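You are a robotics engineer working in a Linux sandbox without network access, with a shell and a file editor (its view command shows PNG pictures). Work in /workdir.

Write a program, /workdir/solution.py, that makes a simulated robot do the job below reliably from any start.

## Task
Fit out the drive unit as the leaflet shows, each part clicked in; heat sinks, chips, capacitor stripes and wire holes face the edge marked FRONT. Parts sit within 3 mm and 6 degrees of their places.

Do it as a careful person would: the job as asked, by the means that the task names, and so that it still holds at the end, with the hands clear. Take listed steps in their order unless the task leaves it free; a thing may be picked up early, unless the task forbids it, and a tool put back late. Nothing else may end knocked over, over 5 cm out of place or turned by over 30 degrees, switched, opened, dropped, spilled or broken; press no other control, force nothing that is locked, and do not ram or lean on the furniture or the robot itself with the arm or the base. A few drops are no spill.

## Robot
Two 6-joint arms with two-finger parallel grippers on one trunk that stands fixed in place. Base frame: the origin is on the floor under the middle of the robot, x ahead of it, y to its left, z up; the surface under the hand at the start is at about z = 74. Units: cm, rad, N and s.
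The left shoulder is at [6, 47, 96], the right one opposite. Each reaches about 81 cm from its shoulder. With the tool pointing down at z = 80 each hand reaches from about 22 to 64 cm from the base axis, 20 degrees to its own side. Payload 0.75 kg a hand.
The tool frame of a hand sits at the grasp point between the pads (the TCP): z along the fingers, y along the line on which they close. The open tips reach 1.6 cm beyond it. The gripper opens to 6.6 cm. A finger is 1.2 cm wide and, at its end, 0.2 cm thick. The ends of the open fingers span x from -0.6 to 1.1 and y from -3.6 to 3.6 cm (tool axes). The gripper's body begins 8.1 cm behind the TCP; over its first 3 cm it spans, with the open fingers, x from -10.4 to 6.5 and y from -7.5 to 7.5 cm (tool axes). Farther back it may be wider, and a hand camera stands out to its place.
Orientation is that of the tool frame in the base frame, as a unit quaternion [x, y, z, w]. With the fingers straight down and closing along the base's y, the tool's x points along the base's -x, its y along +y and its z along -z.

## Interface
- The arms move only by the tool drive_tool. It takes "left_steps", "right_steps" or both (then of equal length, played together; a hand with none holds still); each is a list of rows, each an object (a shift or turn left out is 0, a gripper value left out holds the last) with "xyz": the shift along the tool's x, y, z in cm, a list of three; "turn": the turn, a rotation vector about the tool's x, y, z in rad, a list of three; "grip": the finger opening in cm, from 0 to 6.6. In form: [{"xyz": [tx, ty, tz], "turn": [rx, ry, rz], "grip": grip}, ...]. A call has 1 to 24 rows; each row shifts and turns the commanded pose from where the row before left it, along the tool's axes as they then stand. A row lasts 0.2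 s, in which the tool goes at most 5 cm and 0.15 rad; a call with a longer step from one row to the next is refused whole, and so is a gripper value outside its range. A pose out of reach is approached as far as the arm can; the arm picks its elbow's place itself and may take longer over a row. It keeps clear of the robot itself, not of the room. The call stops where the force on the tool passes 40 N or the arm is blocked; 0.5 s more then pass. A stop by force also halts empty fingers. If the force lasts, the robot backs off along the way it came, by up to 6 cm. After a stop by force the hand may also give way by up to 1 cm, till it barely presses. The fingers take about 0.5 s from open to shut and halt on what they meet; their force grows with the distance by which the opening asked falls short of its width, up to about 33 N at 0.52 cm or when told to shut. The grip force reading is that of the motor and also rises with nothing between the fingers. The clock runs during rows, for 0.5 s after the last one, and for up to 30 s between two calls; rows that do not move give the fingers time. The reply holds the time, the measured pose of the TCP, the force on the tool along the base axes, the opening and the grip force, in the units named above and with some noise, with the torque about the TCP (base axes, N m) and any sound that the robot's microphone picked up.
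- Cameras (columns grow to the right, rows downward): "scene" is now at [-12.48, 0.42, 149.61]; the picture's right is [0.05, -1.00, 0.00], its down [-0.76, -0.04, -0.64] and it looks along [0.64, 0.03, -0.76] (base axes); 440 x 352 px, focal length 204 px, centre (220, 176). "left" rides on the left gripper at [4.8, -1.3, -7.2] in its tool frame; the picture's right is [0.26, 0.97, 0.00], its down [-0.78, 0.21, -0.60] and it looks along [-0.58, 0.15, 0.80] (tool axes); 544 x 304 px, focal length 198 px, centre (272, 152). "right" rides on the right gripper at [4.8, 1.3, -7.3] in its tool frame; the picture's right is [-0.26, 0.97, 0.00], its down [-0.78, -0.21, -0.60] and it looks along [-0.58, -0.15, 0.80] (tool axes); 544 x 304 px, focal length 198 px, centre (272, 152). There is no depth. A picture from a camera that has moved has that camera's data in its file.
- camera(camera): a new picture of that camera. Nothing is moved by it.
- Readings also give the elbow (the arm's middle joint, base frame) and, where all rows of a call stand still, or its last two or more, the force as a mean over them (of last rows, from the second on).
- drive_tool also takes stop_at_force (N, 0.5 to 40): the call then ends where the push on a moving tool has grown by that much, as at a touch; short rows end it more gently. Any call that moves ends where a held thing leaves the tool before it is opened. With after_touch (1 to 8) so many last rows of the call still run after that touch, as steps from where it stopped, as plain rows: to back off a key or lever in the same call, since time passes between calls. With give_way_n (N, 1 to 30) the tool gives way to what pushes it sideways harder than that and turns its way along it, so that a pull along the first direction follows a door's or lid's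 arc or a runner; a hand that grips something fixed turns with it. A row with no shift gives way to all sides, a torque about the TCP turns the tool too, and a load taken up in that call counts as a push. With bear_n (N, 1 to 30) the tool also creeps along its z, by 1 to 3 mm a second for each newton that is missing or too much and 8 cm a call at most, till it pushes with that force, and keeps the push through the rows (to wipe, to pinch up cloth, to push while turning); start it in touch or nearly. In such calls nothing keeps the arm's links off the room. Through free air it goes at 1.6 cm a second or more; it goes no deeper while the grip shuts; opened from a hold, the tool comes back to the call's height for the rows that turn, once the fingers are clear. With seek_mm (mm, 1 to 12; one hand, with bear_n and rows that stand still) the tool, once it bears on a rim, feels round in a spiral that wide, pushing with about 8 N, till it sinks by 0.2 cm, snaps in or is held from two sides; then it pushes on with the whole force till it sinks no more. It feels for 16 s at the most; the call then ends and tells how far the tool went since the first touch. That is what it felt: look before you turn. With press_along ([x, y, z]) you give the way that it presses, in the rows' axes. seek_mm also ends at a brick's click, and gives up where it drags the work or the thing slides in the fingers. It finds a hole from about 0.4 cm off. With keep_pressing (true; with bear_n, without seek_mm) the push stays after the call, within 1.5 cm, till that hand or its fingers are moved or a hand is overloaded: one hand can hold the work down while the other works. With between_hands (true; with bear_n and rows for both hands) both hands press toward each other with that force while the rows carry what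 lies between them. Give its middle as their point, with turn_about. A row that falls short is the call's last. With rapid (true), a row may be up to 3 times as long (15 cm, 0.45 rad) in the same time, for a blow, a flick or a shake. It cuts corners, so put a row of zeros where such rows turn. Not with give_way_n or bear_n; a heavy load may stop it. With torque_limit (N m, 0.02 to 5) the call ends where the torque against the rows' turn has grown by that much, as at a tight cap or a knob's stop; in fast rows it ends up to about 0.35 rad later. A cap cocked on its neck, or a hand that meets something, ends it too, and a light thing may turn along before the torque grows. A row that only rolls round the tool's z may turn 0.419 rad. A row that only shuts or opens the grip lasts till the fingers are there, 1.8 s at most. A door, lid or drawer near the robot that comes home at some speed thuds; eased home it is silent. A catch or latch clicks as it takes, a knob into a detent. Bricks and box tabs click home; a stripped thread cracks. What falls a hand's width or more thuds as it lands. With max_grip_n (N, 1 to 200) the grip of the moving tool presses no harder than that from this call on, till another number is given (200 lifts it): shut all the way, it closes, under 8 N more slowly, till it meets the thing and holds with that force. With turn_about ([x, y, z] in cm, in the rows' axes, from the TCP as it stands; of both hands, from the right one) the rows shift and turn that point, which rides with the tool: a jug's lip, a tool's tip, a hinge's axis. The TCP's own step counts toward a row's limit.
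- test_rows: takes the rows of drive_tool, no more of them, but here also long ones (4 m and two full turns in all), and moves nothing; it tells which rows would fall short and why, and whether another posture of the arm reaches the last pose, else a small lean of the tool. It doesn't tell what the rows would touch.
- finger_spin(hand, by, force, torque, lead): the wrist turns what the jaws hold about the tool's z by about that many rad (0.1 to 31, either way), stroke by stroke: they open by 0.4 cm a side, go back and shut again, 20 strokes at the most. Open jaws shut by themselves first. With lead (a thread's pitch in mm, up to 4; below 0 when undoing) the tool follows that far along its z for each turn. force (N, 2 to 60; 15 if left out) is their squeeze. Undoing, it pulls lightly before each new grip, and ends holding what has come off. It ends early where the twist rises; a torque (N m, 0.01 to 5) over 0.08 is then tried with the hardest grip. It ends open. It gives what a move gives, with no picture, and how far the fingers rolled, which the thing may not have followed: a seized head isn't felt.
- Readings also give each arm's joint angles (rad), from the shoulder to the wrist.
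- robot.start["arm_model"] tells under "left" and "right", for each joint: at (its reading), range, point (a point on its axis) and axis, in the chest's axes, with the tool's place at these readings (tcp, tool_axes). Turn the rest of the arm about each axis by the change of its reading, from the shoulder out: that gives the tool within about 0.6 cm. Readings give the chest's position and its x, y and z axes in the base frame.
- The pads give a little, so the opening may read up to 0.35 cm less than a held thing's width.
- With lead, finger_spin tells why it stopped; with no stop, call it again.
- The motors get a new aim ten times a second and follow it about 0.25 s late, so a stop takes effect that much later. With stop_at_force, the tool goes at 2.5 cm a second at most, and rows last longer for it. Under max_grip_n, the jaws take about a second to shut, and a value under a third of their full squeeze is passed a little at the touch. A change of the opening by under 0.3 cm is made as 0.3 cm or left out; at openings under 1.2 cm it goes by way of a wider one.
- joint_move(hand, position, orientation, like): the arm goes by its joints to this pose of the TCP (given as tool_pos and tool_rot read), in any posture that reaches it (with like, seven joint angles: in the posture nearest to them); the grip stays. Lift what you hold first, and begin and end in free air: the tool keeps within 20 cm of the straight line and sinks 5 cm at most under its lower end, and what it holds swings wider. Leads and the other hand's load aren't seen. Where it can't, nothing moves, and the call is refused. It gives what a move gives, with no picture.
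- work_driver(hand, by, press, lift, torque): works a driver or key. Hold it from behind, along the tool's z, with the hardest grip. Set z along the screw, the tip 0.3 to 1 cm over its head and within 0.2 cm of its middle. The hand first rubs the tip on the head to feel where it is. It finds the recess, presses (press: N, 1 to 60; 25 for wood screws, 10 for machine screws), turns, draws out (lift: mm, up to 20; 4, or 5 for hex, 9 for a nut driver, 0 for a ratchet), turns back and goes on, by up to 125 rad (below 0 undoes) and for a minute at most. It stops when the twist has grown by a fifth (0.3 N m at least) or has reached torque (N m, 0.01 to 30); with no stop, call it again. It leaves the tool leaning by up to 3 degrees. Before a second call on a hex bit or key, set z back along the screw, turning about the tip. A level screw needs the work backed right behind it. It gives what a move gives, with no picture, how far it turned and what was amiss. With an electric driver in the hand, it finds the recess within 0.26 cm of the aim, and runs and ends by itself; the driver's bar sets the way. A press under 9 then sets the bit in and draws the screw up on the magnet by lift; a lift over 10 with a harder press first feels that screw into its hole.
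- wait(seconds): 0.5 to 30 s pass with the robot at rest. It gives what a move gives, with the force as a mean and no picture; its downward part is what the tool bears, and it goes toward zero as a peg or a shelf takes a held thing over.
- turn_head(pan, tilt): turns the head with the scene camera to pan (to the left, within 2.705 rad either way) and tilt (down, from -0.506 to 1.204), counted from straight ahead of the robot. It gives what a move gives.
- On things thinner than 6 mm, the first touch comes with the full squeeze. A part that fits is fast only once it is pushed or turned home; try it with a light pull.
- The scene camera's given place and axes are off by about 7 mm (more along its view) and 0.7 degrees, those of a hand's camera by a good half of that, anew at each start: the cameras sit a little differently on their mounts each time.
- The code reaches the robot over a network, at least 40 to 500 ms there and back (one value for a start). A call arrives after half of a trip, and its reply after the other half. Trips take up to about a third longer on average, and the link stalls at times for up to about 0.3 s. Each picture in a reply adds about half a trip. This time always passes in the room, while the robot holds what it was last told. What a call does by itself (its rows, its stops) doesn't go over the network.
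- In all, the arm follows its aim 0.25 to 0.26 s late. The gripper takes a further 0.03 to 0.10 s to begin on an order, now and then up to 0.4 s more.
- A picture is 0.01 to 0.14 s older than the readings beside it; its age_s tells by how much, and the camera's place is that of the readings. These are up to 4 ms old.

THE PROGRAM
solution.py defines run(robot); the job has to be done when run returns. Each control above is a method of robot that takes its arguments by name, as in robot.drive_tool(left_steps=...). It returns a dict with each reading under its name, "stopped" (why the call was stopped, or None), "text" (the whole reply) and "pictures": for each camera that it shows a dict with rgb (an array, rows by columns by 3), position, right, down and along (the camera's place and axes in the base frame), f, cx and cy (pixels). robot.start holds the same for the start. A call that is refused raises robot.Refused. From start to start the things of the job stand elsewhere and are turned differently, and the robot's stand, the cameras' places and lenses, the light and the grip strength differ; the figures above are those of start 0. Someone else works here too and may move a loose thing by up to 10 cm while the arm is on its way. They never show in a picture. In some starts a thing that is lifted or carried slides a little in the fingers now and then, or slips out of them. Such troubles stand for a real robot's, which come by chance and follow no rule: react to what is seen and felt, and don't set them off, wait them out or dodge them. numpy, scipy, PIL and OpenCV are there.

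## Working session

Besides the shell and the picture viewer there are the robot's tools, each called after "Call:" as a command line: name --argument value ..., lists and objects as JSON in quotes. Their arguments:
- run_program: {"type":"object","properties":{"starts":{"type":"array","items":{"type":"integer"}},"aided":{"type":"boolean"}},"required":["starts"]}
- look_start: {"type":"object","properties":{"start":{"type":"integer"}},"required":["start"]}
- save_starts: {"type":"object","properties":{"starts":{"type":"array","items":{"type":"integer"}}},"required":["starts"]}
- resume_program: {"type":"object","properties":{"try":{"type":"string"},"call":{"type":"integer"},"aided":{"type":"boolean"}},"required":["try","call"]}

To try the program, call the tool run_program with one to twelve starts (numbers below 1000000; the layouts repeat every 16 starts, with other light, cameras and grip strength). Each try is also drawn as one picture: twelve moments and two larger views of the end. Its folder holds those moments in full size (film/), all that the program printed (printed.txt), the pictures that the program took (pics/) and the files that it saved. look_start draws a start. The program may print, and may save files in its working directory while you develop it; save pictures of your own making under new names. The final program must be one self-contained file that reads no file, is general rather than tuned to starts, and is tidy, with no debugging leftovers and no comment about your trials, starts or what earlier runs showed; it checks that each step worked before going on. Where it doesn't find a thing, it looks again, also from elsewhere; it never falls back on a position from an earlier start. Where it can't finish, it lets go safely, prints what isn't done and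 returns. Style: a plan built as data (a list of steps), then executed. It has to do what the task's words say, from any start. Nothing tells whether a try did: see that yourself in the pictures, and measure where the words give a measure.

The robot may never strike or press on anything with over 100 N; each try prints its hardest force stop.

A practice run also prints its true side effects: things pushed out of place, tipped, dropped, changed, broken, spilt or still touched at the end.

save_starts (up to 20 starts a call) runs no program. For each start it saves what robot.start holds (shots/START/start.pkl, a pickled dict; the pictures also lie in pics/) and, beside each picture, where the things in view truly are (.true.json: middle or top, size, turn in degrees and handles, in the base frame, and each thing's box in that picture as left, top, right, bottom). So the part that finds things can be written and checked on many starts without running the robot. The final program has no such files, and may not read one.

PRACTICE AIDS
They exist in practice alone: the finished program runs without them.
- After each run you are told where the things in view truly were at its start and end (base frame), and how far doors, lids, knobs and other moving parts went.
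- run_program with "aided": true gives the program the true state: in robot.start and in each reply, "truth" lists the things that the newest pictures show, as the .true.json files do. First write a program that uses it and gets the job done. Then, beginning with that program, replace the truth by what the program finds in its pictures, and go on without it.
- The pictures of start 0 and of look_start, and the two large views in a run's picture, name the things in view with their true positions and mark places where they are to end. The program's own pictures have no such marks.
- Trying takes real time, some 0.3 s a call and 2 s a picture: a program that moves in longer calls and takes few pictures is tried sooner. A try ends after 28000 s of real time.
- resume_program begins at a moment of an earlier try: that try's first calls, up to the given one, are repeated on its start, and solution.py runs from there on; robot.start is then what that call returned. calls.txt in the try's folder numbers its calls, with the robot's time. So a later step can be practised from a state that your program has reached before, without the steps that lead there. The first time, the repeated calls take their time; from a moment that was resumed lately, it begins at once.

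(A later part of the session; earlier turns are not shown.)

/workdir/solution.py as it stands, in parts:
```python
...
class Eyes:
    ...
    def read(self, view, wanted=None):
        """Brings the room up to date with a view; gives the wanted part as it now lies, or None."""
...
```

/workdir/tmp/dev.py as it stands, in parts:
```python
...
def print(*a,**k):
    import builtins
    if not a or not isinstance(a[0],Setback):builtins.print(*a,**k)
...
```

Call:
run_program --starts '[198,184,185,186,187,188,189,190,191,192,193,194]'

```text
start 198: the program ran to its end; ended at 1429 s after 948 calls; force stops 0; side effects: none; picture: runs/040_start198/film.png
truly, at the start (base frame, cm): drive unit middle [50.8, -2.8, 76.0], turned -165.0 degrees; power card middle [57.5, 32.0, 77.0], turned -90.0 degrees; power card middle [57.5, 25.0, 77.0], turned -90.0 degrees; power card middle [57.5, 18.0, 77.0], turned -90.0 degrees; control card middle [52.0, 22.0, 77.0], turned -90.0 degrees; relay middle [36.3, 33.9, 75.8], turned -149.0 degrees; relay middle [62.0, 33.9, 75.8], turned -131.0 degrees; relay middle [51.3, 38.9, 74.9], turned -107.0 degrees; capacitor middle [56.2, -30.4, 76.0], turned -76.0 degrees; capacitor middle [48.0, -38.3, 76.0], turned -96.0 degrees; choke middle [38.1, -21.2, 75.2], turned 52.0 degrees; choke middle [71.7, -31.2, 75.2], turned -82.0 degrees; blue fuse middle [29.0, 19.6, 74.4], turned -156.0 degrees; red fuse middle [71.4, 25.2, 74.4], turned 84.0 degrees; yellow fuse middle [66.3, 16.1, 74.4], turned -75.0 degrees; three-way terminal block middle [40.0, -27.6, 75.3], turned -131.0 degrees
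truly, at the end (base frame, cm): drive unit middle [47.8, -1.3, 76.0], turned -166.0 degrees; power card middle [58.9, -5.2, 79.4], turned -166.0 degrees; power card middle [52.7, -6.8, 79.3], turned -165.0 degrees; power card middle [46.2, -8.4, 79.3], turned -165.0 degrees; control card middle [39.7, -10.3, 79.3], turned -166.0 degrees; relay middle [59.0, -0.6, 78.4], turned 14.0 degrees; relay middle [54.3, -1.8, 78.4], turned -165.0 degrees; relay middle [49.6, -2.9, 78.4], turned 14.0 degrees; capacitor middle [44.0, -4.5, 78.7], turned -166.0 degrees; capacitor middle [38.3, -5.9, 78.7], turned -166.0 degrees; choke middle [42.8, 0.2, 77.9], turned -77.0 degrees; choke middle [37.2, -1.2, 77.9], turned 14.0 degrees; red fuse middle [53.2, 2.8, 78.3], turned -166.0 degrees; yellow fuse middle [48.5, 1.7, 78.3], turned 15.0 degrees; three-way terminal block middle [56.5, 8.5, 78.0], turned -166.0 degrees; five-way terminal block middle [49.9, 6.9, 78.0], turned -166.0 degrees
All parts are clicked in.

start 184: the program ran to its end; ended at 1116 s after 777 calls; force stops 0; side effects: none; picture: runs/040_start184/film.png
truly, at the start (base frame, cm): drive unit middle [48.4, -9.9, 76.0], turned 2.0 degrees; power card middle [52.5, 32.0, 77.0], turned -90.0 degrees; power card middle [52.5, 25.0, 77.0], turned -90.0 degrees; power card middle [52.5, 18.0, 77.0], turned -90.0 degrees; control card middle [47.0, 22.0, 77.0], turned -90.0 degrees; relay middle [60.1, 9.2, 75.8], turned 55.0 degrees; relay middle [67.5, 31.7, 75.8], turned -20.0 degrees; relay middle [60.0, 14.9, 75.8], turned -163.0 degrees; capacitor middle [52.1, -29.0, 76.0], turned -139.0 degrees; capacitor middle [44.4, -32.5, 76.0], turned -93.0 degrees; choke middle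 [40.2, -24.3, 75.2], turned 55.0 degrees; choke middle [67.5, -33.8, 75.2], turned 156.0 degrees; blue fuse middle [42.2, 6.2, 74.4], turned -161.0 degrees; red fuse middle [26.4, 16.0, 74.4], turned -142.0 degrees; yellow fuse middle [50.7, 6.0, 74.4], turned -71.0 degrees; three-way terminal block middle [26.1, -9.2, 75.3], turned 123.0 degrees
truly, at the end (base frame, cm): drive unit middle [48.4, -10.0, 76.0], turned 2.0 degrees; power card middle [44.7, -3.6, 79.2], turned 1.0 degrees; power card middle [38.1, -3.8, 79.3], turned 2.0 degrees; relay middle [42.1, -8.2, 78.4], turned 3.0 degrees; relay middle [37.3, -8.3, 78.4], turned -177.0 degrees; choke middle [58.7, -12.2, 77.9], turned -178.0 degrees; yellow fuse middle [47.0, -12.7, 78.3], turned 2.0 degrees; three-way terminal block middle [37.8, -17.7, 78.0], turned 1.0 degrees; five-way terminal block middle [44.6, -17.5, 78.0], turned 2.0 degrees; four-way terminal block middle [57.6, -17.1, 78.0], turned 2.0 degrees
All parts are clicked in.

start 185: the program ran to its end; ended at 1134 s after 767 calls; force stops 0; side effects: none; picture: runs/040_start185/film.png
truly, at the start (base frame, cm): drive unit middle [54.0, 0.5, 76.0], turned -89.0 degrees; power card middle [52.5, 37.0, 77.0], turned -90.0 degrees; power card middle [52.5, 30.0, 77.0], turned -90.0 degrees; power card middle [52.5, 23.0, 77.0], turned -90.0 degrees; control card middle [47.0, 27.0, 77.0], turned -90.0 degrees; relay middle [68.8, 39.5, 75.8], turned 172.0 degrees; relay middle [35.8, 11.7, 75.8], turned -173.0 degrees; relay middle [43.6, 18.2, 76.2], turned 102.0 degrees; capacitor middle [34.3, -12.7, 76.0], turned -45.0 degrees; capacitor middle [56.7, -18.6, 76.0], turned -69.0 degrees; choke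 middle [57.4, -23.4, 75.2], turned 2.0 degrees; choke middle [26.9, -3.5, 75.2], turned -1.0 degrees; blue fuse middle [26.9, 10.2, 74.4], turned 130.0 degrees; red fuse middle [57.1, 24.9, 75.6], turned 0.0 degrees; yellow fuse middle [34.8, 2.4, 74.4], turned 129.0 degrees; three-way terminal block middle [29.9, -39.0, 75.3], turned -114.0 degrees
truly, at the end (base frame, cm): drive unit middle [50.8, 0.0, 76.0], turned -88.0 degrees; power card middle [57.2, 3.7, 79.3], turned -87.0 degrees; power card middle [57.4, -2.9, 79.2], turned -88.0 degrees; power card middle [56.9, 10.3, 79.2], turned -87.0 degrees; control card middle [58.1, -9.8, 79.3], turned -88.0 degrees; relay middle [52.7, 1.5, 78.4], turned 93.0 degrees; relay middle [52.6, 6.3, 78.5], turned -88.0 degrees; relay middle [52.3, 11.1, 78.4], turned -88.0 degrees; capacitor middle [53.2, -4.4, 78.7], turned -87.0 degrees; capacitor middle [53.4, -10.2, 78.7], turned -87.0 degrees; choke middle [48.6, -10.4, 77.9], turned -88.0 degrees; choke middle [48.4, -4.6, 77.9], turned 92.0 degrees; blue fuse middle [47.6, 10.9, 78.3], turned 91.0 degrees; red fuse middle [47.8, 6.1, 78.3], turned -88.0 degrees; yellow fuse middle [48.1, 1.3, 78.3], turned -87.0 degrees; three-way terminal block middle [43.0, 10.5, 78.0], turned -88.0 degrees
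All parts are clicked in.

start 186: the program ran to its end; ended at 1592 s after 829 calls; force stops 0; side effects: none; picture: runs/040_start186/film.png
truly, at the start (base frame, cm): drive unit middle [43.3, -4.8, 76.0], turned -108.0 degrees; power card middle [57.5, 32.0, 77.0], turned -90.0 degrees; power card middle [57.5, 25.0, 77.0], turned -90.0 degrees; power card middle [57.5, 18.0, 77.0], turned -90.0 degrees; control card middle [52.0, 22.0, 77.0], turned -90.0 degrees; relay middle [34.5, 42.4, 75.8], turned 84.0 degrees; relay middle [64.5, 23.6, 75.8], turned 78.0 degrees; relay middle [61.0, 8.8, 75.8], turned -180.0 degrees; capacitor middle [67.3, -22.7, 76.0], turned 110.0 degrees; capacitor middle [45.4, -36.4, 76.0], turned 76.0 degrees; choke middle [59.8, -26.7, 75.2], turned 56.0 degrees; choke middle [67.7, -31.1, 75.2], turned 43.0 degrees; blue fuse middle [30.1, 32.4, 74.4], turned -130.0 degrees; red fuse middle [32.3, 15.5, 74.4], turned -52.0 degrees; yellow fuse middle [65.4, 31.8, 74.4], turned 157.0 degrees; three-way terminal block middle [67.3, -15.2, 75.3], turned -180.0 degrees
truly, at the end (base frame, cm): drive unit middle [43.3, -4.8, 76.0], turned -108.0 degrees; power card middle [48.5, -9.8, 79.2], turned -108.0 degrees; power card middle [52.5, 2.8, 79.3], turned -108.0 degrees; power card middle [50.6, -3.5, 79.3], turned -108.0 degrees; control card middle [46.8, -16.4, 79.3], turned -108.0 degrees; relay middle [48.5, 5.1, 78.5], turned -108.0 degrees; relay middle [47.1, 0.5, 78.4], turned 73.0 degrees; relay middle [45.6, -4.1, 78.5], turned 73.0 degrees; capacitor middle [42.3, -15.3, 78.7], turned -108.0 degrees; capacitor middle [44.1, -9.7, 78.7], turned -107.0 degrees; choke middle [37.7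, -13.8, 77.9], turned -17.0 degrees; choke middle [39.5, -8.3, 77.9], turned -16.0 degrees; blue fuse middle [44.1, 6.5, 78.3], turned -108.0 degrees; red fuse middle [42.6, 1.9, 78.3], turned 71.0 degrees; yellow fuse middle [41.2, -2.6, 78.3], turned 71.0 degrees; three-way terminal block middle [39.5, 7.7, 78.0], turned -108.0 degrees
the fingers missed the choke
the choke is not where it was
the 3-way terminal block may have slid
All parts are clicked in.

start 187: the program ran to its end; ended at 1703 s after 950 calls; force stops 0; side effects: none; picture: runs/040_start187/film.png
truly, at the start (base frame, cm): drive unit middle [46.2, -0.5, 76.0], turned 37.0 degrees; power card middle [52.5, 37.0, 77.0], turned -90.0 degrees; power card middle [52.5, 30.0, 77.0], turned -90.0 degrees; power card middle [52.5, 23.0, 77.0], turned -90.0 degrees; control card middle [47.0, 27.0, 77.0], turned -90.0 degrees; relay middle [58.2, 19.7, 75.8], turned -65.0 degrees; relay middle [62.9, 36.0, 75.8], turned 117.0 degrees; relay middle [25.5, 29.5, 75.8], turned 29.0 degrees; capacitor middle [42.4, -23.3, 76.0], turned 176.0 degrees; capacitor middle [49.8, -29.2, 76.0], turned -156.0 degrees; choke middle [53.8, -22.0, 75.2], turned -72.0 degrees; choke middle [36.2, -20.9, 75.2], turned 47.0 degrees; blue fuse middle [36.0, 50.9, 74.4], turned 146.0 degrees; red fuse middle [56.8, 28.6, 74.4], turned 90.0 degrees; yellow fuse middle [55.4, 47.4, 74.4], turned -32.0 degrees; three-way terminal block middle [31.2, -32.0, 75.3], turned -121.0 degrees
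truly, at the end (base frame, cm): drive unit middle [43.4, 0.6, 76.0], turned 36.0 degrees; power card middle [42.2, 7.7, 79.2], turned 36.0 degrees; power card middle [31.5, -0.1, 79.2], turned 36.0 degrees; power card middle [36.8, 3.8, 79.2], turned 36.0 degrees; control card middle [47.5, 12.0, 79.2], turned 36.0 degrees; relay middle [41.1, 1.3, 78.5], turned 36.0 degrees; relay middle [33.4, -4.3, 78.4], turned 36.0 degrees; relay middle [37.2, -1.5, 78.5], turned 37.0 degrees; capacitor middle [50.4, 8.4, 78.7], turned 36.0 degrees; capacitor middle [45.7, 5.0, 78.7], turned 35.0 degrees; choke middle [53.3, 4.5, 77.9], turned -53.0 degrees; choke middle [48.6, 1.1, 77.9], turned 126.0 degrees; blue fuse middle [36.1, -8.2, 78.3], turned -144.0 degrees; red fuse middle [40.0, -5.3, 78.3], turned -144.0 degrees; yellow fuse middle [43.9, -2.5, 78.3], turned -143.0 degrees; three-way terminal block middle [39.1, -11.8, 78.0], turned 36.0 degrees
the capacitor is not where it was
the choke did not click in
the choke is not where it was
the choke is not where it was
the choke is not where it was
the choke is not where it was
the choke is not where it was
the choke is not where it was
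the choke is not where it was
the choke is not where it was
the choke is not where it was
the choke is not where it was
the choke is not where it was
the right hand missed the yellow fuse
the right hand missed the yellow fuse
All parts are clicked in.

start 188: the program ran to its end; ended at 1259 s after 798 calls; force stops 0; side effects: none; picture: runs/040_start188/film.png
truly, at the start (base frame, cm): drive unit middle [44.0, -5.0, 76.0], turned -90.0 degrees; power card middle [52.5, 32.0, 77.0], turned -90.0 degrees; power card middle [52.5, 25.0, 77.0], turned -90.0 degrees; power card middle [52.5, 18.0, 77.0], turned -90.0 degrees; control card middle [47.0, 22.0, 77.0], turned -90.0 degrees; relay middle [46.8, 39.0, 75.4], turned -159.0 degrees; relay middle [30.9, 26.2, 75.8], turned 123.0 degrees; relay middle [57.8, -1.2, 75.8], turned 21.0 degrees; capacitor middle [34.8, -25.4, 76.0], turned 11.0 degrees; capacitor middle [43.6, -35.6, 76.0], turned -5.0 degrees; choke middle [63.3, -28.1, 75.2], turned 24.0 degrees; choke middle [56.6, -35.6, 75.2], turned -25.0 degrees; blue fuse middle [64.9, 41.4, 74.4], turned -19.0 degrees; red fuse middle [60.1, 33.0, 74.4], turned 24.0 degrees; yellow fuse middle [29.8, 8.4, 74.4], turned 159.0 degrees; three-way terminal block middle [62.7, -36.4, 75.3], turned 101.0 degrees
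truly, at the end (base frame, cm): drive unit middle [44.0, -5.0, 76.0], turned -90.0 degrees; power card middle [50.5, -8.1, 79.3], turned -89.0 degrees; power card middle [50.5, -1.6, 79.3], turned -89.0 degrees; power card middle [50.6, 5.0, 79.3], turned -90.0 degrees; control card middle [50.9, -15.1, 79.3], turned -91.0 degrees; relay middle [46.1, 1.2, 78.5], turned 89.0 degrees; relay middle [46.1, 6.0, 78.5], turned -90.0 degrees; relay middle [46.1, -3.6, 78.5], turned 90.0 degrees; capacitor middle [46.3, -9.5, 78.7], turned -90.0 degrees; capacitor middle [46.3, -15.3, 78.7], turned -91.0 degrees; choke middle [41.5, -15.3, 77.9], turned 1.0 degrees; choke middle [41.5, -9.5, 77.9], turned 0.0 degrees; blue fuse middle [41.4, 6.0, 78.3], turned 89.0 degrees; red fuse middle [41.3, 1.2, 78.3], turned -90.0 degrees; three-way terminal block middle [36.6, 5.8, 78.0], turned -90.0 degrees; five-way terminal block middle [36.6, -1.0, 78.0], turned -90.0 degrees
the 3-way terminal block is not where it was
All parts are clicked in.

start 189: the program ran to its end; ended at 1354 s after 829 calls; force stops 0; side effects: none; picture: runs/040_start189/film.png
truly, at the start (base frame, cm): drive unit middle [50.9, -1.0, 76.0], turned -88.0 degrees; power card middle [57.5, 37.0, 77.0], turned -90.0 degrees; power card middle [57.5, 30.0, 77.0], turned -90.0 degrees; power card middle [57.5, 23.0, 77.0], turned -90.0 degrees; control card middle [52.0, 27.0, 77.0], turned -90.0 degrees; relay middle [64.5, 39.3, 75.8], turned -55.0 degrees; relay middle [45.0, 15.4, 75.4], turned 149.0 degrees; relay middle [35.9, 12.4, 75.8], turned -170.0 degrees; capacitor middle [51.7, -19.5, 76.0], turned 113.0 degrees; capacitor middle [56.3, -29.2, 76.0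], turned -40.0 degrees; choke middle [38.6, -19.2, 75.2], turned 109.0 degrees; choke middle [47.2, -26.3, 75.2], turned -67.0 degrees; blue fuse middle [32.2, 44.3, 74.4], turned 154.0 degrees; red fuse middle [34.9, 30.0, 74.4], turned -175.0 degrees; yellow fuse middle [30.5, 22.9, 74.4], turned 41.0 degrees; three-way terminal block middle [63.3, -37.6, 75.3], turned -97.0 degrees
truly, at the end (base frame, cm): drive unit middle [50.9, -1.0, 76.0], turned -88.0 degrees; power card middle [57.0, 9.3, 79.3], turned -87.0 degrees; power card middle [57.3, 2.7, 79.3], turned -87.0 degrees; power card middle [57.5, -3.9, 79.2], turned -88.0 degrees; control card middle [58.2, -10.8, 79.3], turned -88.0 degrees; relay middle [52.6, 5.3, 78.4], turned -88.0 degrees; relay middle [52.9, 0.5, 78.5], turned -88.0 degrees; relay middle [52.4, 10.1, 78.4], turned 92.0 degrees; capacitor middle [53.5, -11.2, 78.7], turned -87.0 degrees; capacitor middle [53.3, -5.4, 78.7], turned -88.0 degrees; choke middle [48.7, -11.4, 77.9], turned 2.0 degrees; choke middle [48.5, -5.6, 77.9], turned 2.0 degrees; blue fuse middle [47.7, 9.9, 78.3], turned 91.0 degrees; red fuse middle [48.0, 5.1, 78.3], turned 91.0 degrees; yellow fuse middle [48.2, 0.3, 78.3], turned 92.0 degrees; three-way terminal block middle [43.1, 9.5, 78.0], turned -88.0 degrees
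the relay is not where it was
the relay may have slid
All parts are clicked in.

start 190: the program ran to its end; ended at 1095 s after 738 calls; force stops 0; side effects: none; picture: runs/040_start190/film.png
truly, at the start (base frame, cm): drive unit middle [49.7, -3.5, 76.0], turned -85.0 degrees; power card middle [57.5, 32.0, 77.0], turned -90.0 degrees; power card middle [57.5, 25.0, 77.0], turned -90.0 degrees; power card middle [57.5, 18.0, 77.0], turned -90.0 degrees; control card middle [52.0, 22.0, 77.0], turned -90.0 degrees; relay middle [34.2, 40.0, 75.8], turned 94.0 degrees; relay middle [68.1, 25.2, 75.8], turned -105.0 degrees; relay middle [36.3, 21.6, 75.8], turned -141.0 degrees; capacitor middle [46.0, -23.9, 76.0], turned 159.0 degrees; capacitor middle [58.8, -28.9, 76.0], turned -45.0 degrees; choke middle [65.3, -16.0, 75.2], turned 138.0 degrees; choke middle [41.9, -36.3, 75.2], turned -21.0 degrees; blue fuse middle [42.9, 42.6, 74.4], turned -117.0 degrees; red fuse middle [66.1, 31.8, 74.4], turned -6.0 degrees; yellow fuse middle [49.1, 34.7, 75.7], turned 4.0 degrees; five-way terminal block middle [33.8, 3.9, 75.3], turned -40.0 degrees
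truly, at the end (base frame, cm): drive unit middle [49.7, -3.5, 76.0], turned -85.0 degrees; power card middle [55.2, 7.1, 79.2], turned -84.0 degrees; power card middle [55.9, 0.5, 79.3], turned -84.0 degrees; power card middle [56.5, -6.1, 79.3], turned -85.0 degrees; control card middle [57.4, -12.9, 79.2], turned -85.0 degrees; relay middle [50.7, 7.6, 78.4], turned -84.0 degrees; relay middle [51.1, 2.8, 78.5], turned -85.0 degrees; relay middle [51.6, -1.9, 78.5], turned -85.0 degrees; capacitor middle [52.8, -13.6, 78.7], turned -84.0 degrees; capacitor middle [52.3, -7.8, 78.7], turned -85.0 degrees; choke middle [48.1, -14.0, 77.9], turned 96.0 degrees; choke middle [47.5, -8.2, 77.9], turned -175.0 degrees; blue fuse middle [46.0, 7.2, 78.3], turned 94.0 degrees; red fuse middle [46.4, 2.4, 78.3], turned 97.0 degrees; yellow fuse middle [46.9, -2.4, 78.3], turned 95.0 degrees; five-way terminal block middle [41.9, -0.2, 78.0], turned -85.0 degrees
the 3-way terminal block may have slid
the 4-way terminal block may have slid
All parts are clicked in.

start 191: the program ran to its end; ended at 1137 s after 738 calls; force stops 0; side effects: none; picture: runs/040_start191/film.png
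truly, at the start (base frame, cm): drive unit middle [39.0, -5.0, 76.0], turned -90.0 degrees; power card middle [47.5, 32.0, 77.0], turned -90.0 degrees; power card middle [47.5, 25.0, 77.0], turned -90.0 degrees; power card middle [47.5, 18.0, 77.0], turned -90.0 degrees; control card middle [42.0, 22.0, 77.0], turned -90.0 degrees; relay middle [53.9, 11.1, 75.8], turned -36.0 degrees; relay middle [45.4, 45.5, 75.8], turned -34.0 degrees; relay middle [27.5, 12.3, 75.8], turned -136.0 degrees; capacitor middle [53.8, -21.7, 76.0], turned 103.0 degrees; capacitor middle [29.7, -34.7, 76.0], turned -83.0 degrees; choke middle [41.2, -49.5, 75.2], turned -139.0 degrees; choke middle [55.9, -30.9, 75.2], turned -18.0 degrees; blue fuse middle [55.0, 6.0, 74.4], turned 94.0 degrees; red fuse middle [47.2, 38.2, 74.7], turned 71.0 degrees; yellow fuse middle [25.7, 0.6, 74.4], turned -142.0 degrees; five-way terminal block middle [56.1, -13.8, 75.3], turned -62.0 degrees
truly, at the end (base frame, cm): drive unit middle [39.0, -5.0, 76.0], turned -90.0 degrees; power card middle [45.6, -1.6, 79.3], turned -90.0 degrees; power card middle [45.5, -8.2, 79.2], turned -90.0 degrees; power card middle [45.5, 5.0, 79.2], turned -90.0 degrees; control card middle [45.9, -15.1, 79.2], turned -91.0 degrees; relay middle [41.0, -3.6, 78.4], turned -89.0 degrees; relay middle [41.0, 1.2, 78.5], turned 90.0 degrees; capacitor middle [41.3, -15.3, 78.7], turned -89.0 degrees; capacitor middle [41.3, -9.5, 78.7], turned -89.0 degrees; choke middle [36.5, -9.5, 77.9], turned 90.0 degrees; choke middle [36.5, -15.3, 77.9], turned -90.0 degrees; blue fuse middle [36.3, 6.0, 78.3], turned 90.0 degrees; red fuse middle [36.3, 1.2, 78.3], turned -90.0 degrees; yellow fuse middle [36.3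, -3.6, 78.3], turned -90.0 degrees; three-way terminal block middle [31.6, 5.8, 78.0], turned -91.0 degrees; five-way terminal block middle [31.6, -1.0, 78.0], turned -89.0 degrees
the 2-way terminal block may have slid
All parts are clicked in.

start 192: the program ran to its end; ended at 1350 s after 862 calls; force stops 0; side effects: none; picture: runs/040_start192/film.png
truly, at the start (base frame, cm): drive unit middle [45.5, -5.2, 76.0], turned 83.0 degrees; power card middle [47.5, 32.0, 77.0], turned -90.0 degrees; power card middle [47.5, 25.0, 77.0], turned -90.0 degrees; power card middle [47.5, 18.0, 77.0], turned -90.0 degrees; control card middle [42.0, 22.0, 77.0], turned -90.0 degrees; relay middle [60.1, 22.6, 75.8], turned -44.0 degrees; relay middle [46.0, 44.2, 75.8], turned 81.0 degrees; capacitor middle [43.1, -25.4, 76.0], turned 152.0 degrees; capacitor middle [31.8, -43.5, 76.0], turned 93.0 degrees; choke middle [39.8, -44.5, 75.2], turned 73.0 degrees; choke middle [47.1, -43.6, 75.2], turned 61.0 degrees; blue fuse middle [24.3, 34.8, 74.4], turned -80.0 degrees; red fuse middle [38.7, 35.4, 75.7], turned 0.0 degrees; three-way terminal block middle [30.9, -14.5, 75.3], turned -171.0 degrees; five-way terminal block middle [61.1, -36.0, 75.3], turned 155.0 degrees; two-way terminal block middle [25.2, -25.3, 75.3], turned 149.0 degrees
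truly, at the end (base frame, cm): drive unit middle [45.5, -5.2, 76.0], turned 83.0 degrees; power card middle [38.7, -7.8, 79.3], turned 84.0 degrees; power card middle [38.0, -14.4, 79.2], turned 84.0 degrees; power card middle [39.5, -1.3, 79.2], turned 83.0 degrees; control card middle [39.9, 5.6, 79.2], turned 84.0 degrees; relay middle [42.9, -11.2, 78.5], turned -96.0 degrees; relay middle [42.3, -15.9, 78.4], turned 83.0 degrees; capacitor middle [43.9, -0.5, 78.7], turned 84.0 degrees; capacitor middle [44.5, 5.3, 78.7], turned 83.0 degrees; choke middle [49.3, 4.7, 77.9], turned -8.0 degrees; choke middle [48.6, -1.1, 77.9], turned -7.0 degrees; blue fuse middle [47.0, -16.5, 78.3], turned 83.0 degrees; red fuse middle [47.5, -11.7, 78.3], turned 83.0 degrees; yellow fuse middle [48.1, -6.9, 78.3], turned -97.0 degrees; three-way terminal block middle [51.7, -16.8, 78.0], turned 83.0 degrees; five-way terminal block middle [52.4, -10.0, 78.0], turned 84.0 degrees
All parts are clicked in.

start 193: the program ran to its end; ended at 1249 s after 684 calls; force stops 0; side effects: none; picture: runs/040_start193/film.png
truly, at the start (base frame, cm): drive unit middle [43.0, -2.7, 76.0], turned 3.0 degrees; power card middle [47.5, 32.0, 77.0], turned -90.0 degrees; power card middle [47.5, 25.0, 77.0], turned -90.0 degrees; power card middle [47.5, 18.0, 77.0], turned -90.0 degrees; control card middle [42.0, 22.0, 77.0], turned -90.0 degrees; relay middle [57.1, 20.9, 75.8], turned 76.0 degrees; relay middle [24.1, -2.4, 75.8], turned -76.0 degrees; relay middle [60.4, 16.2, 75.8], turned -83.0 degrees; capacitor middle [54.9, -20.5, 76.0], turned -159.0 degrees; capacitor middle [54.9, -30.5, 76.0], turned 100.0 degrees; choke middle [27.9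, -17.0, 75.2], turned 44.0 degrees; choke middle [27.6, -33.1, 75.2], turned 169.0 degrees; blue fuse middle [53.2, 15.5, 74.4], turned 99.0 degrees; red fuse middle [24.0, 42.8, 74.4], turned -87.0 degrees; yellow fuse middle [40.5, 12.5, 74.5], turned 2.0 degrees; three-way terminal block middle [32.7, -32.1, 75.3], turned -137.0 degrees
truly, at the end (base frame, cm): drive unit middle [43.0, -2.7, 76.0], turned 3.0 degrees; power card middle [45.8, 3.9, 79.2], turned 3.0 degrees; power card middle [32.6, 3.3, 79.2], turned 3.0 degrees; power card middle [39.2, 3.6, 79.2], turned 3.0 degrees; relay middle [31.9, -1.3, 78.4], turned 3.0 degrees; relay middle [36.7, -1.0, 78.4], turned -177.0 degrees; relay middle [41.5, -0.8, 78.4], turned -177.0 degrees; capacitor middle [53.1, 0.0, 78.7], turned 1.0 degrees; capacitor middle [47.3, -0.3, 78.7], turned 3.0 degrees; choke middle [53.4, -4.8, 77.9], turned -87.0 degrees; choke middle [47.6, -5.1, 77.9], turned 3.0 degrees; yellow fuse middle [41.7, -5.5, 78.3], turned 3.0 degrees; three-way terminal block middle [32.5, -10.6, 78.0], turned 3.0 degrees; five-way terminal block middle [39.3, -10.3, 78.0], turned 3.0 degrees; two-way terminal block middle [45.8, -10.0, 78.0], turned 3.0 degrees; four-way terminal block middle [52.3, -9.6, 78.0], turned 3.0 degrees
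All parts are clicked in.

start 194: the program ran to its end; ended at 1076 s after 761 calls; force stops 0; side effects: none; picture: runs/040_start194/film.png
truly, at the start (base frame, cm): drive unit middle [49.1, -5.0, 76.0], turned -90.0 degrees; power card middle [57.5, 32.0, 77.0], turned -90.0 degrees; power card middle [57.5, 25.0, 77.0], turned -90.0 degrees; power card middle [57.5, 18.0, 77.0], turned -90.0 degrees; control card middle [52.0, 22.0, 77.0], turned -90.0 degrees; relay middle [71.4, 17.4, 75.8], turned 91.0 degrees; relay middle [76.5, 28.6, 75.8], turned -70.0 degrees; relay middle [35.8, 14.5, 74.9], turned -175.0 degrees; capacitor middle [59.3, -22.5, 76.0], turned -161.0 degrees; capacitor middle [49.0, -23.9, 76.0], turned -56.0 degrees; choke middle [48.0, -38.2, 75.2], turned -149.0 degrees; blue fuse middle [31.8, 30.7, 74.4], turned 59.0 degrees; yellow fuse middle [48.3, 43.0, 74.4], turned -34.0 degrees; three-way terminal block middle [64.0, -19.4, 75.3], turned -162.0 degrees; five-way terminal block middle [32.4, -22.0, 75.3], turned -13.0 degrees; two-way terminal block middle [44.1, -27.1, 75.3], turned -126.0 degrees
truly, at the end (base frame, cm): drive unit middle [49.0, -5.0, 76.0], turned -90.0 degrees; power card middle [55.5, 5.0, 79.2], turned -90.0 degrees; power card middle [55.5, -1.6, 79.2], turned -89.0 degrees; power card middle [55.5, -8.2, 79.3], turned -91.0 degrees; control card middle [55.9, -15.1, 79.3], turned -91.0 degrees; relay middle [51.0, 1.2, 78.4], turned 89.0 degrees; relay middle [51.1, -3.6, 78.5], turned -91.0 degrees; relay middle [51.0, 6.0, 78.4], turned -89.0 degrees; capacitor middle [51.2, -15.3, 78.7], turned -91.0 degrees; capacitor middle [51.2, -9.5, 78.7], turned -90.0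 degrees; choke middle [46.4, -9.5, 77.9], turned 91.0 degrees; choke middle [46.4, -15.3, 77.9], turned 90.0 degrees; blue fuse middle [46.3, 6.0, 78.3], turned 88.0 degrees; red fuse middle [46.3, 1.2, 78.3], turned 90.0 degrees; yellow fuse middle [46.3, -3.6, 78.3], turned 89.0 degrees; three-way terminal block middle [41.6, 5.8, 78.0], turned -90.0 degrees
All parts are clicked in.
```

```bash
cd /workdir; cat tmp/ends.py; python3 tmp/ends.py 040; python3 -c "
from PIL import Image
print(Image.open('tmp/a.png').size)"; ls runs/040_start184 runs/040_start184/film
```

```text
# montage of the last hand picture and the last film frame of each try
import sys,glob,cv2,numpy as np
T=[]
for d in sorted(glob.glob(f'/workdir/runs/{sys.argv[1]}_start*')):
    if len(sys.argv)>2 and d.split('start')[1] not in sys.argv[2].split(','):continue
    a=cv2.imread(sorted((f for f in glob.glob(d+'/pics/*.png') if 'scene' not in f),key=lambda f:int(f.split('/')[-1].split('_')[0]))[-1])
    a=(255*(a/255.)**.75).astype('uint8');cv2.putText(a,d.split('start')[1],(4,18),0,.6,(0,255,255),2);T.append(a)
while len(T)%3:T.append(T[0]*0)
cv2.imwrite('/workdir/tmp/a.png',np.vstack([np.hstack(T[i:i+3]) for i in range(0,len(T),3)]))
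(1632, 1216)
runs/040_start184:
calls.txt
film
film.png
pics
printed.txt
solution.py

runs/040_start184/film:
00_0s.png
01_30s.png
02_77s.png
03_114s.png
04_186s.png
05_257s.png
06_395s.png
07_541s.png
08_667s.png
09_786s.png
10_966s.png
11_1116s.png
```

View /workdir/tmp/a.png

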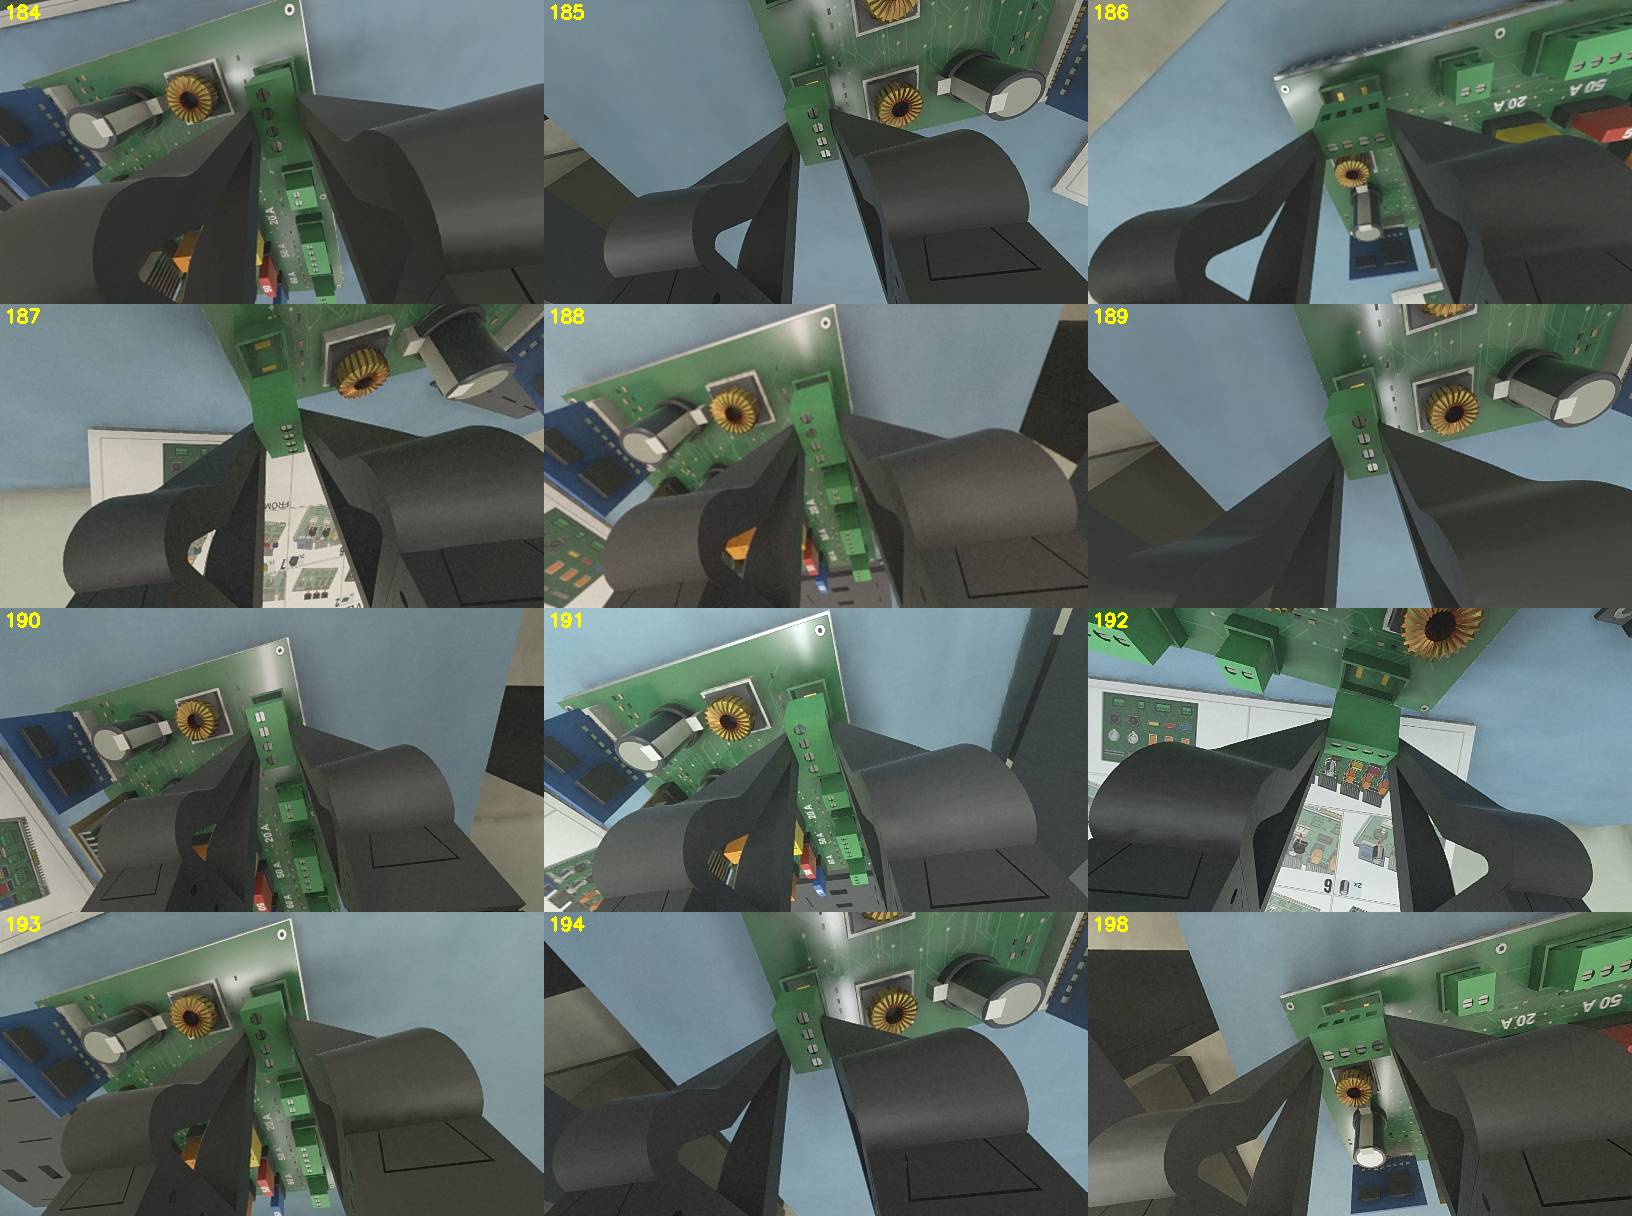

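```bash
cd /workdir && python3 -c "
from PIL import Image
import glob
print(Image.open('runs/040_start184/film.png').size, Image.open('runs/040_start184/film/11_1116s.png').size)"; tail -n 12 runs/040_start184/calls.txt | cut -c1-260
```

```text
(1280, 1000) (640, 400)
766 1098.6 s drive_tool
767 1099.7 s drive_tool
768 1100.7 s drive_tool
769 1101.8 s drive_tool
770 1102.8 s drive_tool
771 1103.8 s drive_tool
772 1104.8 s drive_tool
773 1106.2 s drive_tool
774 1107.2 s drive_tool
775 1109.3 s drive_tool
776 1114.7 s drive_tool
777 1115.6 s drive_tool
```

View /workdir/runs/040_start184/film.png

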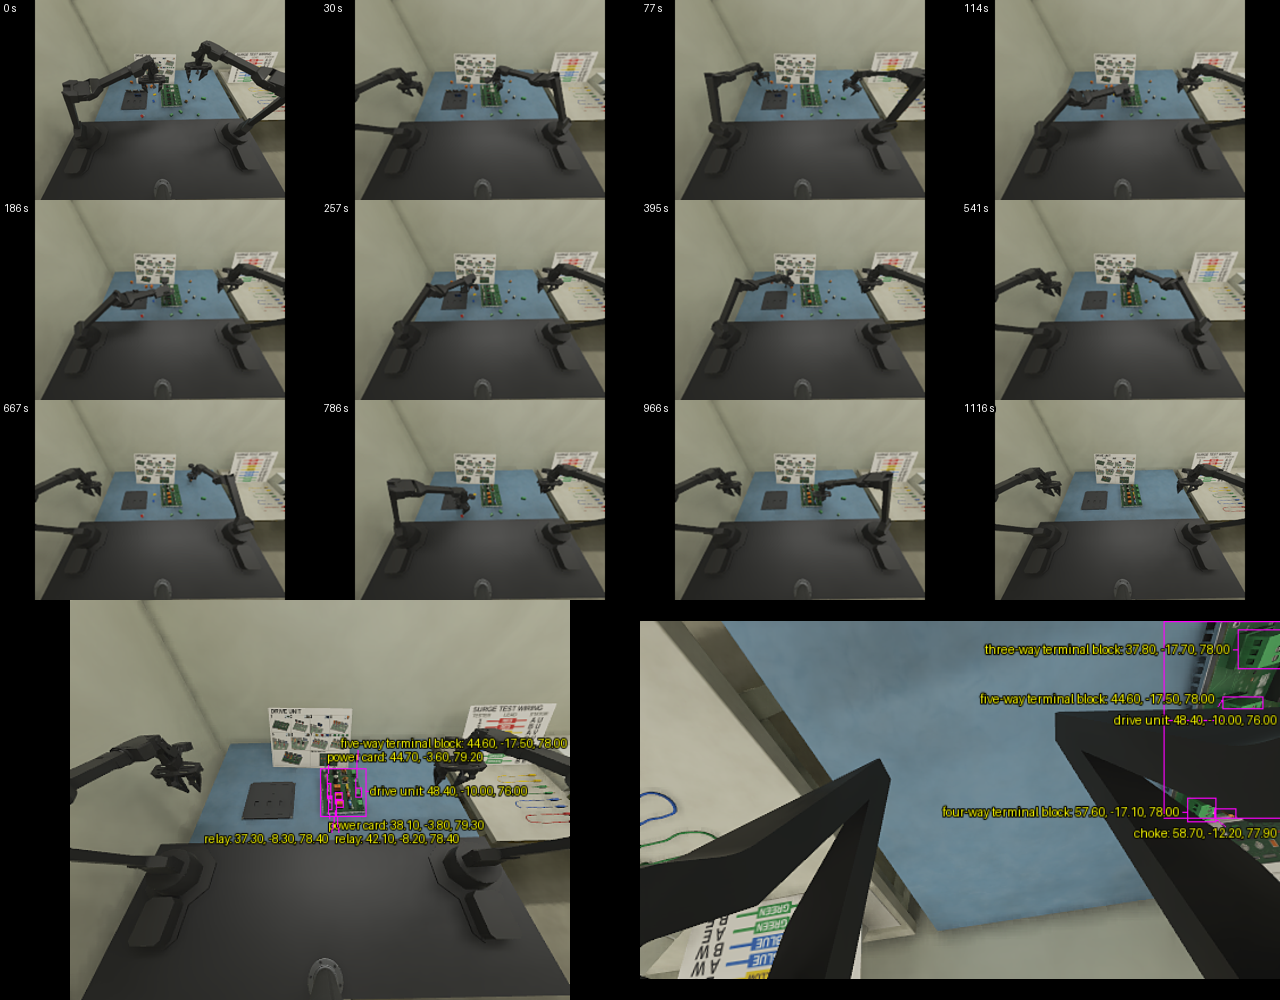

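```bash
cd /workdir && cat tmp/ck.py; grep -n "SOCKETS\|^PLAN\|^STEPS\|Step(" solution.py | head -20; ls shots | head -3; python3 - <<'E'
import json,glob
f=sorted(glob.glob('/workdir/shots/*/pics/*scene*.true.json'))[0]
print(open(f).read()[:700])
E
for d in runs/040_*; do echo $d $(tail -n1 $d/calls.txt); done
```

```text
# true seat check from aided logs
import sys,glob,re
for d in sorted(glob.glob(f'/workdir/runs/{sys.argv[1]}_start*')):
    L=[l for l in open(d+'/log.txt') if 'SEEN' in l and 'True' in l];bad=[];w=0
    for l in L:
        m=re.findall(r"'true', array\(\[(.*?)\]\), (?:np.float64\()?([-\d.]+)\)?, (\d+)\)",l)
        if not m:continue
        z=float(m[0][0].split(',')[2]);y,t=float(m[0][1]),int(m[0][2]);w=max(w,abs(y),t)
        if abs(z-.1)>.17 or abs(y)>4 or t>4:bad.append(' '.join(l.split()[:5])+str(m[0]))
    print(d[-12:],len(L),'worst deg',w,bad)
338:PLAN = [
339:    Step('power card', -10.0, 7.2), Step('power card', -3.4, 7.2), Step('power card', 3.2, 7.2),
340:    Step('control card', 10.1, 7.2),
341:    Step('relay', -11.0, 2.2), Step('relay', -6.2, 2.2), Step('relay', -1.4, 2.2),
342:    Step('capacitor', 4.5, 2.4), Step('capacitor', 10.3, 2.4),
343:    Step('choke', 4.5, -2.4), Step('choke', 10.3, -2.4),
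344:    Step('blue fuse', -11.0, -2.5), Step('red fuse', -6.2, -2.5), Step('yellow fuse', -1.4, -2.5),
345:    Step('3-way terminal block', -10.8, -7.2), Step('5-way terminal block', -4.0, -7.2),
346:    Step('2-way terminal block', 2.5, -7.2), Step('4-way terminal block', 9.0, -7.2)]
0
1
10
{"time_s": 0.0, "things": [{"name": "drive unit", "centre": [45.5, -5.2, 76.0], "size": [28.0, 19.4, 3.9], "yaw": 83.0, "tilt": 0, "foot_top_z": [74.0, 77.9], "box": [204, 164, 268, 206]}, {"name": "power card", "centre": [47.5, 32.0, 77.0], "size": [5.4, 1.2, 5.2], "yaw": -90.0, "tilt": 2, "foot_top_z": [74.4, 79.6], "box": [152, 172, 165, 178]}, {"name": "power card", "centre": [47.5, 25.0, 77.0], "size": [5.4, 1.2, 5.2], "yaw": -90.0, "tilt": 2, "foot_top_z": [74.4, 79.6], "box": [167, 172, 180, 179]}, {"name": "power card", "centre": [47.5, 18.0, 77.0], "size": [5.4, 1.2, 5.2], "yaw": -90.0, "tilt": 2, "foot_top_z": [74.4, 79.6], "box": [182, 172, 194, 179]}, {"name": "control card", "ce
runs/040_start184 777 1115.6 s drive_tool
runs/040_start185 767 1133.7 s drive_tool
runs/040_start186 829 1592.0 s drive_tool
runs/040_start187 950 1703.0 s drive_tool
runs/040_start188 798 1258.7 s drive_tool
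runs/040_start189 829 1353.7 s drive_tool
runs/040_start190 738 1094.7 s drive_tool
runs/040_start191 738 1137.1 s drive_tool
runs/040_start192 862 1349.7 s drive_tool
runs/040_start193 684 1248.9 s drive_tool
runs/040_start194 761 1075.5 s drive_tool
runs/040_start198 948 1429.2 s drive_tool
```

```bash
cd /workdir && sed -n 1,60p solution.py; tail -n 75 solution.py
```

```text
"""Fits out the drive unit: finds each part, brings it to its socket and clicks it in."""
import itertools
import re
from collections import Counter, namedtuple
from contextlib import suppress
from copy import copy
from functools import cached_property, lru_cache, partial

import cv2
import numpy as np
from scipy import sparse
from scipy.spatial.distance import cdist
from scipy.spatial.transform import Rotation

cv2.setNumThreads(1)

# ---------------------------------------------------------------- geometry (cm, rad; poses are 4 x 4)

X, Y, Z = np.eye(3)
DEG = np.pi / 180
norm = np.linalg.norm


def rot_x(a):
    c, s = np.cos(a), np.sin(a)
    return np.array([[1, 0, 0], [0, c, -s], [0, s, c]])


def rot_y(a):
    c, s = np.cos(a), np.sin(a)
    return np.array([[c, 0, s], [0, 1, 0], [-s, 0, c]])


def rot_z(a):
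    c, s = np.cos(a), np.sin(a)
    return np.array([[c, -s, 0], [s, c, 0], [0, 0, 1]])


def rot_of(vector):
    return cv2.Rodrigues(np.asarray(vector, float))[0]


def vector_of(rot):
    return Rotation.from_matrix(rot).as_rotvec()


def pose_of(place=(0, 0, 0), rot=None):
    pose = np.eye(4)
    pose[:3, 3] = place
    if rot is not None:
        pose[:3, :3] = rot
    return pose


def inverse(pose):
    return pose_of(-pose[:3, 3] @ pose[:3, :3], pose[:3, :3].T)


def carry(pose, points):
    return np.asarray(points) @ pose[:3, :3].T + pose[:3, 3]
        elif shift is not None:
            self.tow(shift, *Planner(self.body, step).best_tow(shift))
        else:
            self.eyes.search(step.part)
            parts = [part for part in self.room.parts if part.name == step.part]
            if not parts:
                self.room.parts = []
                raise Setback(f'no {step.part} is in sight')
            planner = Planner(self.body, step, whim)
            self.pick(planner, *planner.best_pick(parts)[1:])
        return step in self.room.filled

    def recover(self):
        """Notes a part that has been lost, and draws the hands back from each other and from the bench."""
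        body = self.body
        for arm in body.arms:
            if arm.part and arm.gap < EMPTY:
                place = carry(arm.pose, TIP)
                self.eyes.lost.append(np.r_[place[:2], self.room.heights(place[None]) + 1])
                arm.part = None
        for arm in sorted(body.arms, key=lambda arm: bool(arm.part)):
            low = TABLE + 8 - carry(arm.pose, TIP)[2]
            with suppress(Setback):
                if apart(arm.pose, body.other(arm).pose)[0] < 7:
                    body.glide(arm, arm.pose @ pose_of(-BACK_OFF * Z))
                elif low > 1:
                    body.glide(arm, shifted(arm.pose, low * Z) if arm.part else backed_off(arm.pose, low + 1))

    def persist(self, attempt):
        """Repeats an attempt until it tells that it is done, with more variety after setbacks or a long time."""
        setbacks = 0
        for count in range(4 * TRIES):
            try:
                if attempt(0.4 * max(setbacks, count / 3 - 2)):
                    return True
            except MISHAPS as setback:
                print(setback)
                self.recover()
                setbacks += 1
                if setbacks == TRIES:
                    break
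        return False

    def prepare(self, _):
        if self.eyes.scene is None:
            self.eyes.get_bearings()
        self.eyes.search()
        return True

    def check_pops(self, _):
        while self.body.pops:
            self.eyes.find_popped(self.body.pops[-1])
            self.body.pops.pop()
        return True

    def clear_away(self, _):
        """Puts down what is still held and takes the hands out of the way."""
        for arm in self.body.arms:
            if arm.part:
                step = next(step for step in PLAN if step.part == arm.part.name)
                self.set_down(arm, Planner(self.body, step).any_rest(arm))
            self.body.park(arm, OPEN)
        return True


def run(robot):
    fitter = Fitter(robot)
    if fitter.persist(fitter.prepare):
        for _ in range(2 * len(PLAN)):
            step = next((step for step in PLAN if step not in fitter.room.filled), None)
            if not (step and fitter.persist(partial(fitter.advance, step)) and fitter.persist(fitter.check_pops)):
                break
    fitter.persist(fitter.clear_away)
    left = [step.part for step in PLAN if step not in fitter.clicked or step not in fitter.room.filled]
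    print('Not clicked in: ' + ', '.join(left) if left else 'All parts are clicked in.')
```

```bash
cd /workdir && cat > tmp/inspect_end.py <<'E'
"""Practice-only: lists the true offsets of all parts from their sockets (needs aided truth)."""
import numpy as np
from scipy.spatial.transform import Rotation as R
S=[('power card',-10,7.2),('power card',-3.4,7.2),('power card',3.2,7.2),('control card',10.1,7.2),('relay',-11,2.2),('relay',-6.2,2.2),('relay',-1.4,2.2),
('capacitor',4.5,2.4),('capacitor',10.3,2.4),('choke',4.5,-2.4),('choke',10.3,-2.4),('blue fuse',-11,-2.5),('red fuse',-6.2,-2.5),('yellow fuse',-1.4,-2.5),
('three-way terminal block',-10.8,-7.2),('five-way terminal block',-4,-7.2),('two-way terminal block',2.5,-7.2),('four-way terminal block',9,-7.2)]
# middle of the box relative to the socket (y), seated z, symmetry
N={'power':(-.68,79.25,360),'control':(-.3,79.25,360),'relay':(-.15,78.43,180),'capacitor':(-.13,78.7,360),'choke':(-.13,77.9,90),'fuse':(-.17,78.3,180),'block':(-.2,78.0,360)}
def run(robot):
    got={};board=[None]
    def note(r):
        t=r.get('truth') or []
        if isinstance(t,dict):t=t.get('things',[])
        for x in t:
            if x['name']=='drive unit':board[0]=x
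        b=board[0]
        if b is None:return
        a=np.radians(b['yaw']);M=np.array([[np.cos(a),np.sin(a)],[-np.sin(a),np.cos(a)]])
        for x in t:
            p=M@(np.array(x['centre'][:2])-b['centre'][:2])
            c=[(np.hypot(p[0]-s[1],p[1]-s[2]),i) for i,s in enumerate(S) if s[0]==x['name']]
            if c:got[min(c)[1]]=(p,x)
    note(robot.start);note(robot.camera(camera='scene'))
    b=board[0];a=np.radians(b['yaw']);M=np.array([[np.cos(a),-np.sin(a)],[np.sin(a),np.cos(a)]])
    for hand,sy in(('right',-47),('left',47)):
        home=robot.start[hand+'_tool_pos'],robot.start[hand+'_tool_rot']
        for dz in (91,89):
          for i in range(17,-1,-1):
            if i in got:continue
            p=M@np.array(S[i][1:])+b['centre'][:2];d=p-(6,sy);yaw=np.arctan2(d[1],d[0])
            for lean in(.2,.6,.9):
                q=(R.from_euler('z',yaw)*R.from_euler('y',np.pi-lean)).as_quat()
                at=p-d/np.hypot(*d)*((dz-78)*np.tan(lean)+(1 if dz==91 else -3))
                try:robot.joint_move(hand=hand,position=[*map(float,at),dz],orientation=list(map(float,q)))
                except robot.Refused:continue
                note(robot.camera(camera=hand));break
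        if len(got)==18:break
        try:robot.joint_move(hand=hand,position=list(home[0]),orientation=list(home[1]))
        except robot.Refused:pass
    # the board's turn is rounded to a degree: refine it from the parts
    key=lambda n:next(k for k in N if k in n)
    P=np.array([got[i][0] for i in got]);Q=np.array([(S[i][1],S[i][2]+N[key(S[i][0])][0]) for i in got])
    e=np.clip(np.arctan2((Q[:,0]*P[:,1]-Q[:,1]*P[:,0]).sum(),(P*Q).sum()),-.009,.009)
    P=P@np.array([[np.cos(e),-np.sin(e)],[np.sin(e),np.cos(e)]])
    rows=[]
    for p,q,i in zip(P,Q,got):
        x=got[i][1];_,z,sym=N[key(x['name'])]
        rows.append((np.hypot(np.hypot(*(p-q)),x['centre'][2]-z)*10,abs((x['yaw']-b['yaw']+sym/2)%sym-sym/2),x['tilt'],x['name']))
    print('measured',len(got),'of 18; unseen',[S[i][0] for i in range(18) if i not in got])
    for k,n in enumerate(('offset mm','turn deg','tilt deg')):
        w=max(rows,key=lambda r:r[k]);print(' worst',n,round(float(w[k]),1),w[3])
E
cp tmp/inspect_end.py solution.py
```

```text
(no output)
```

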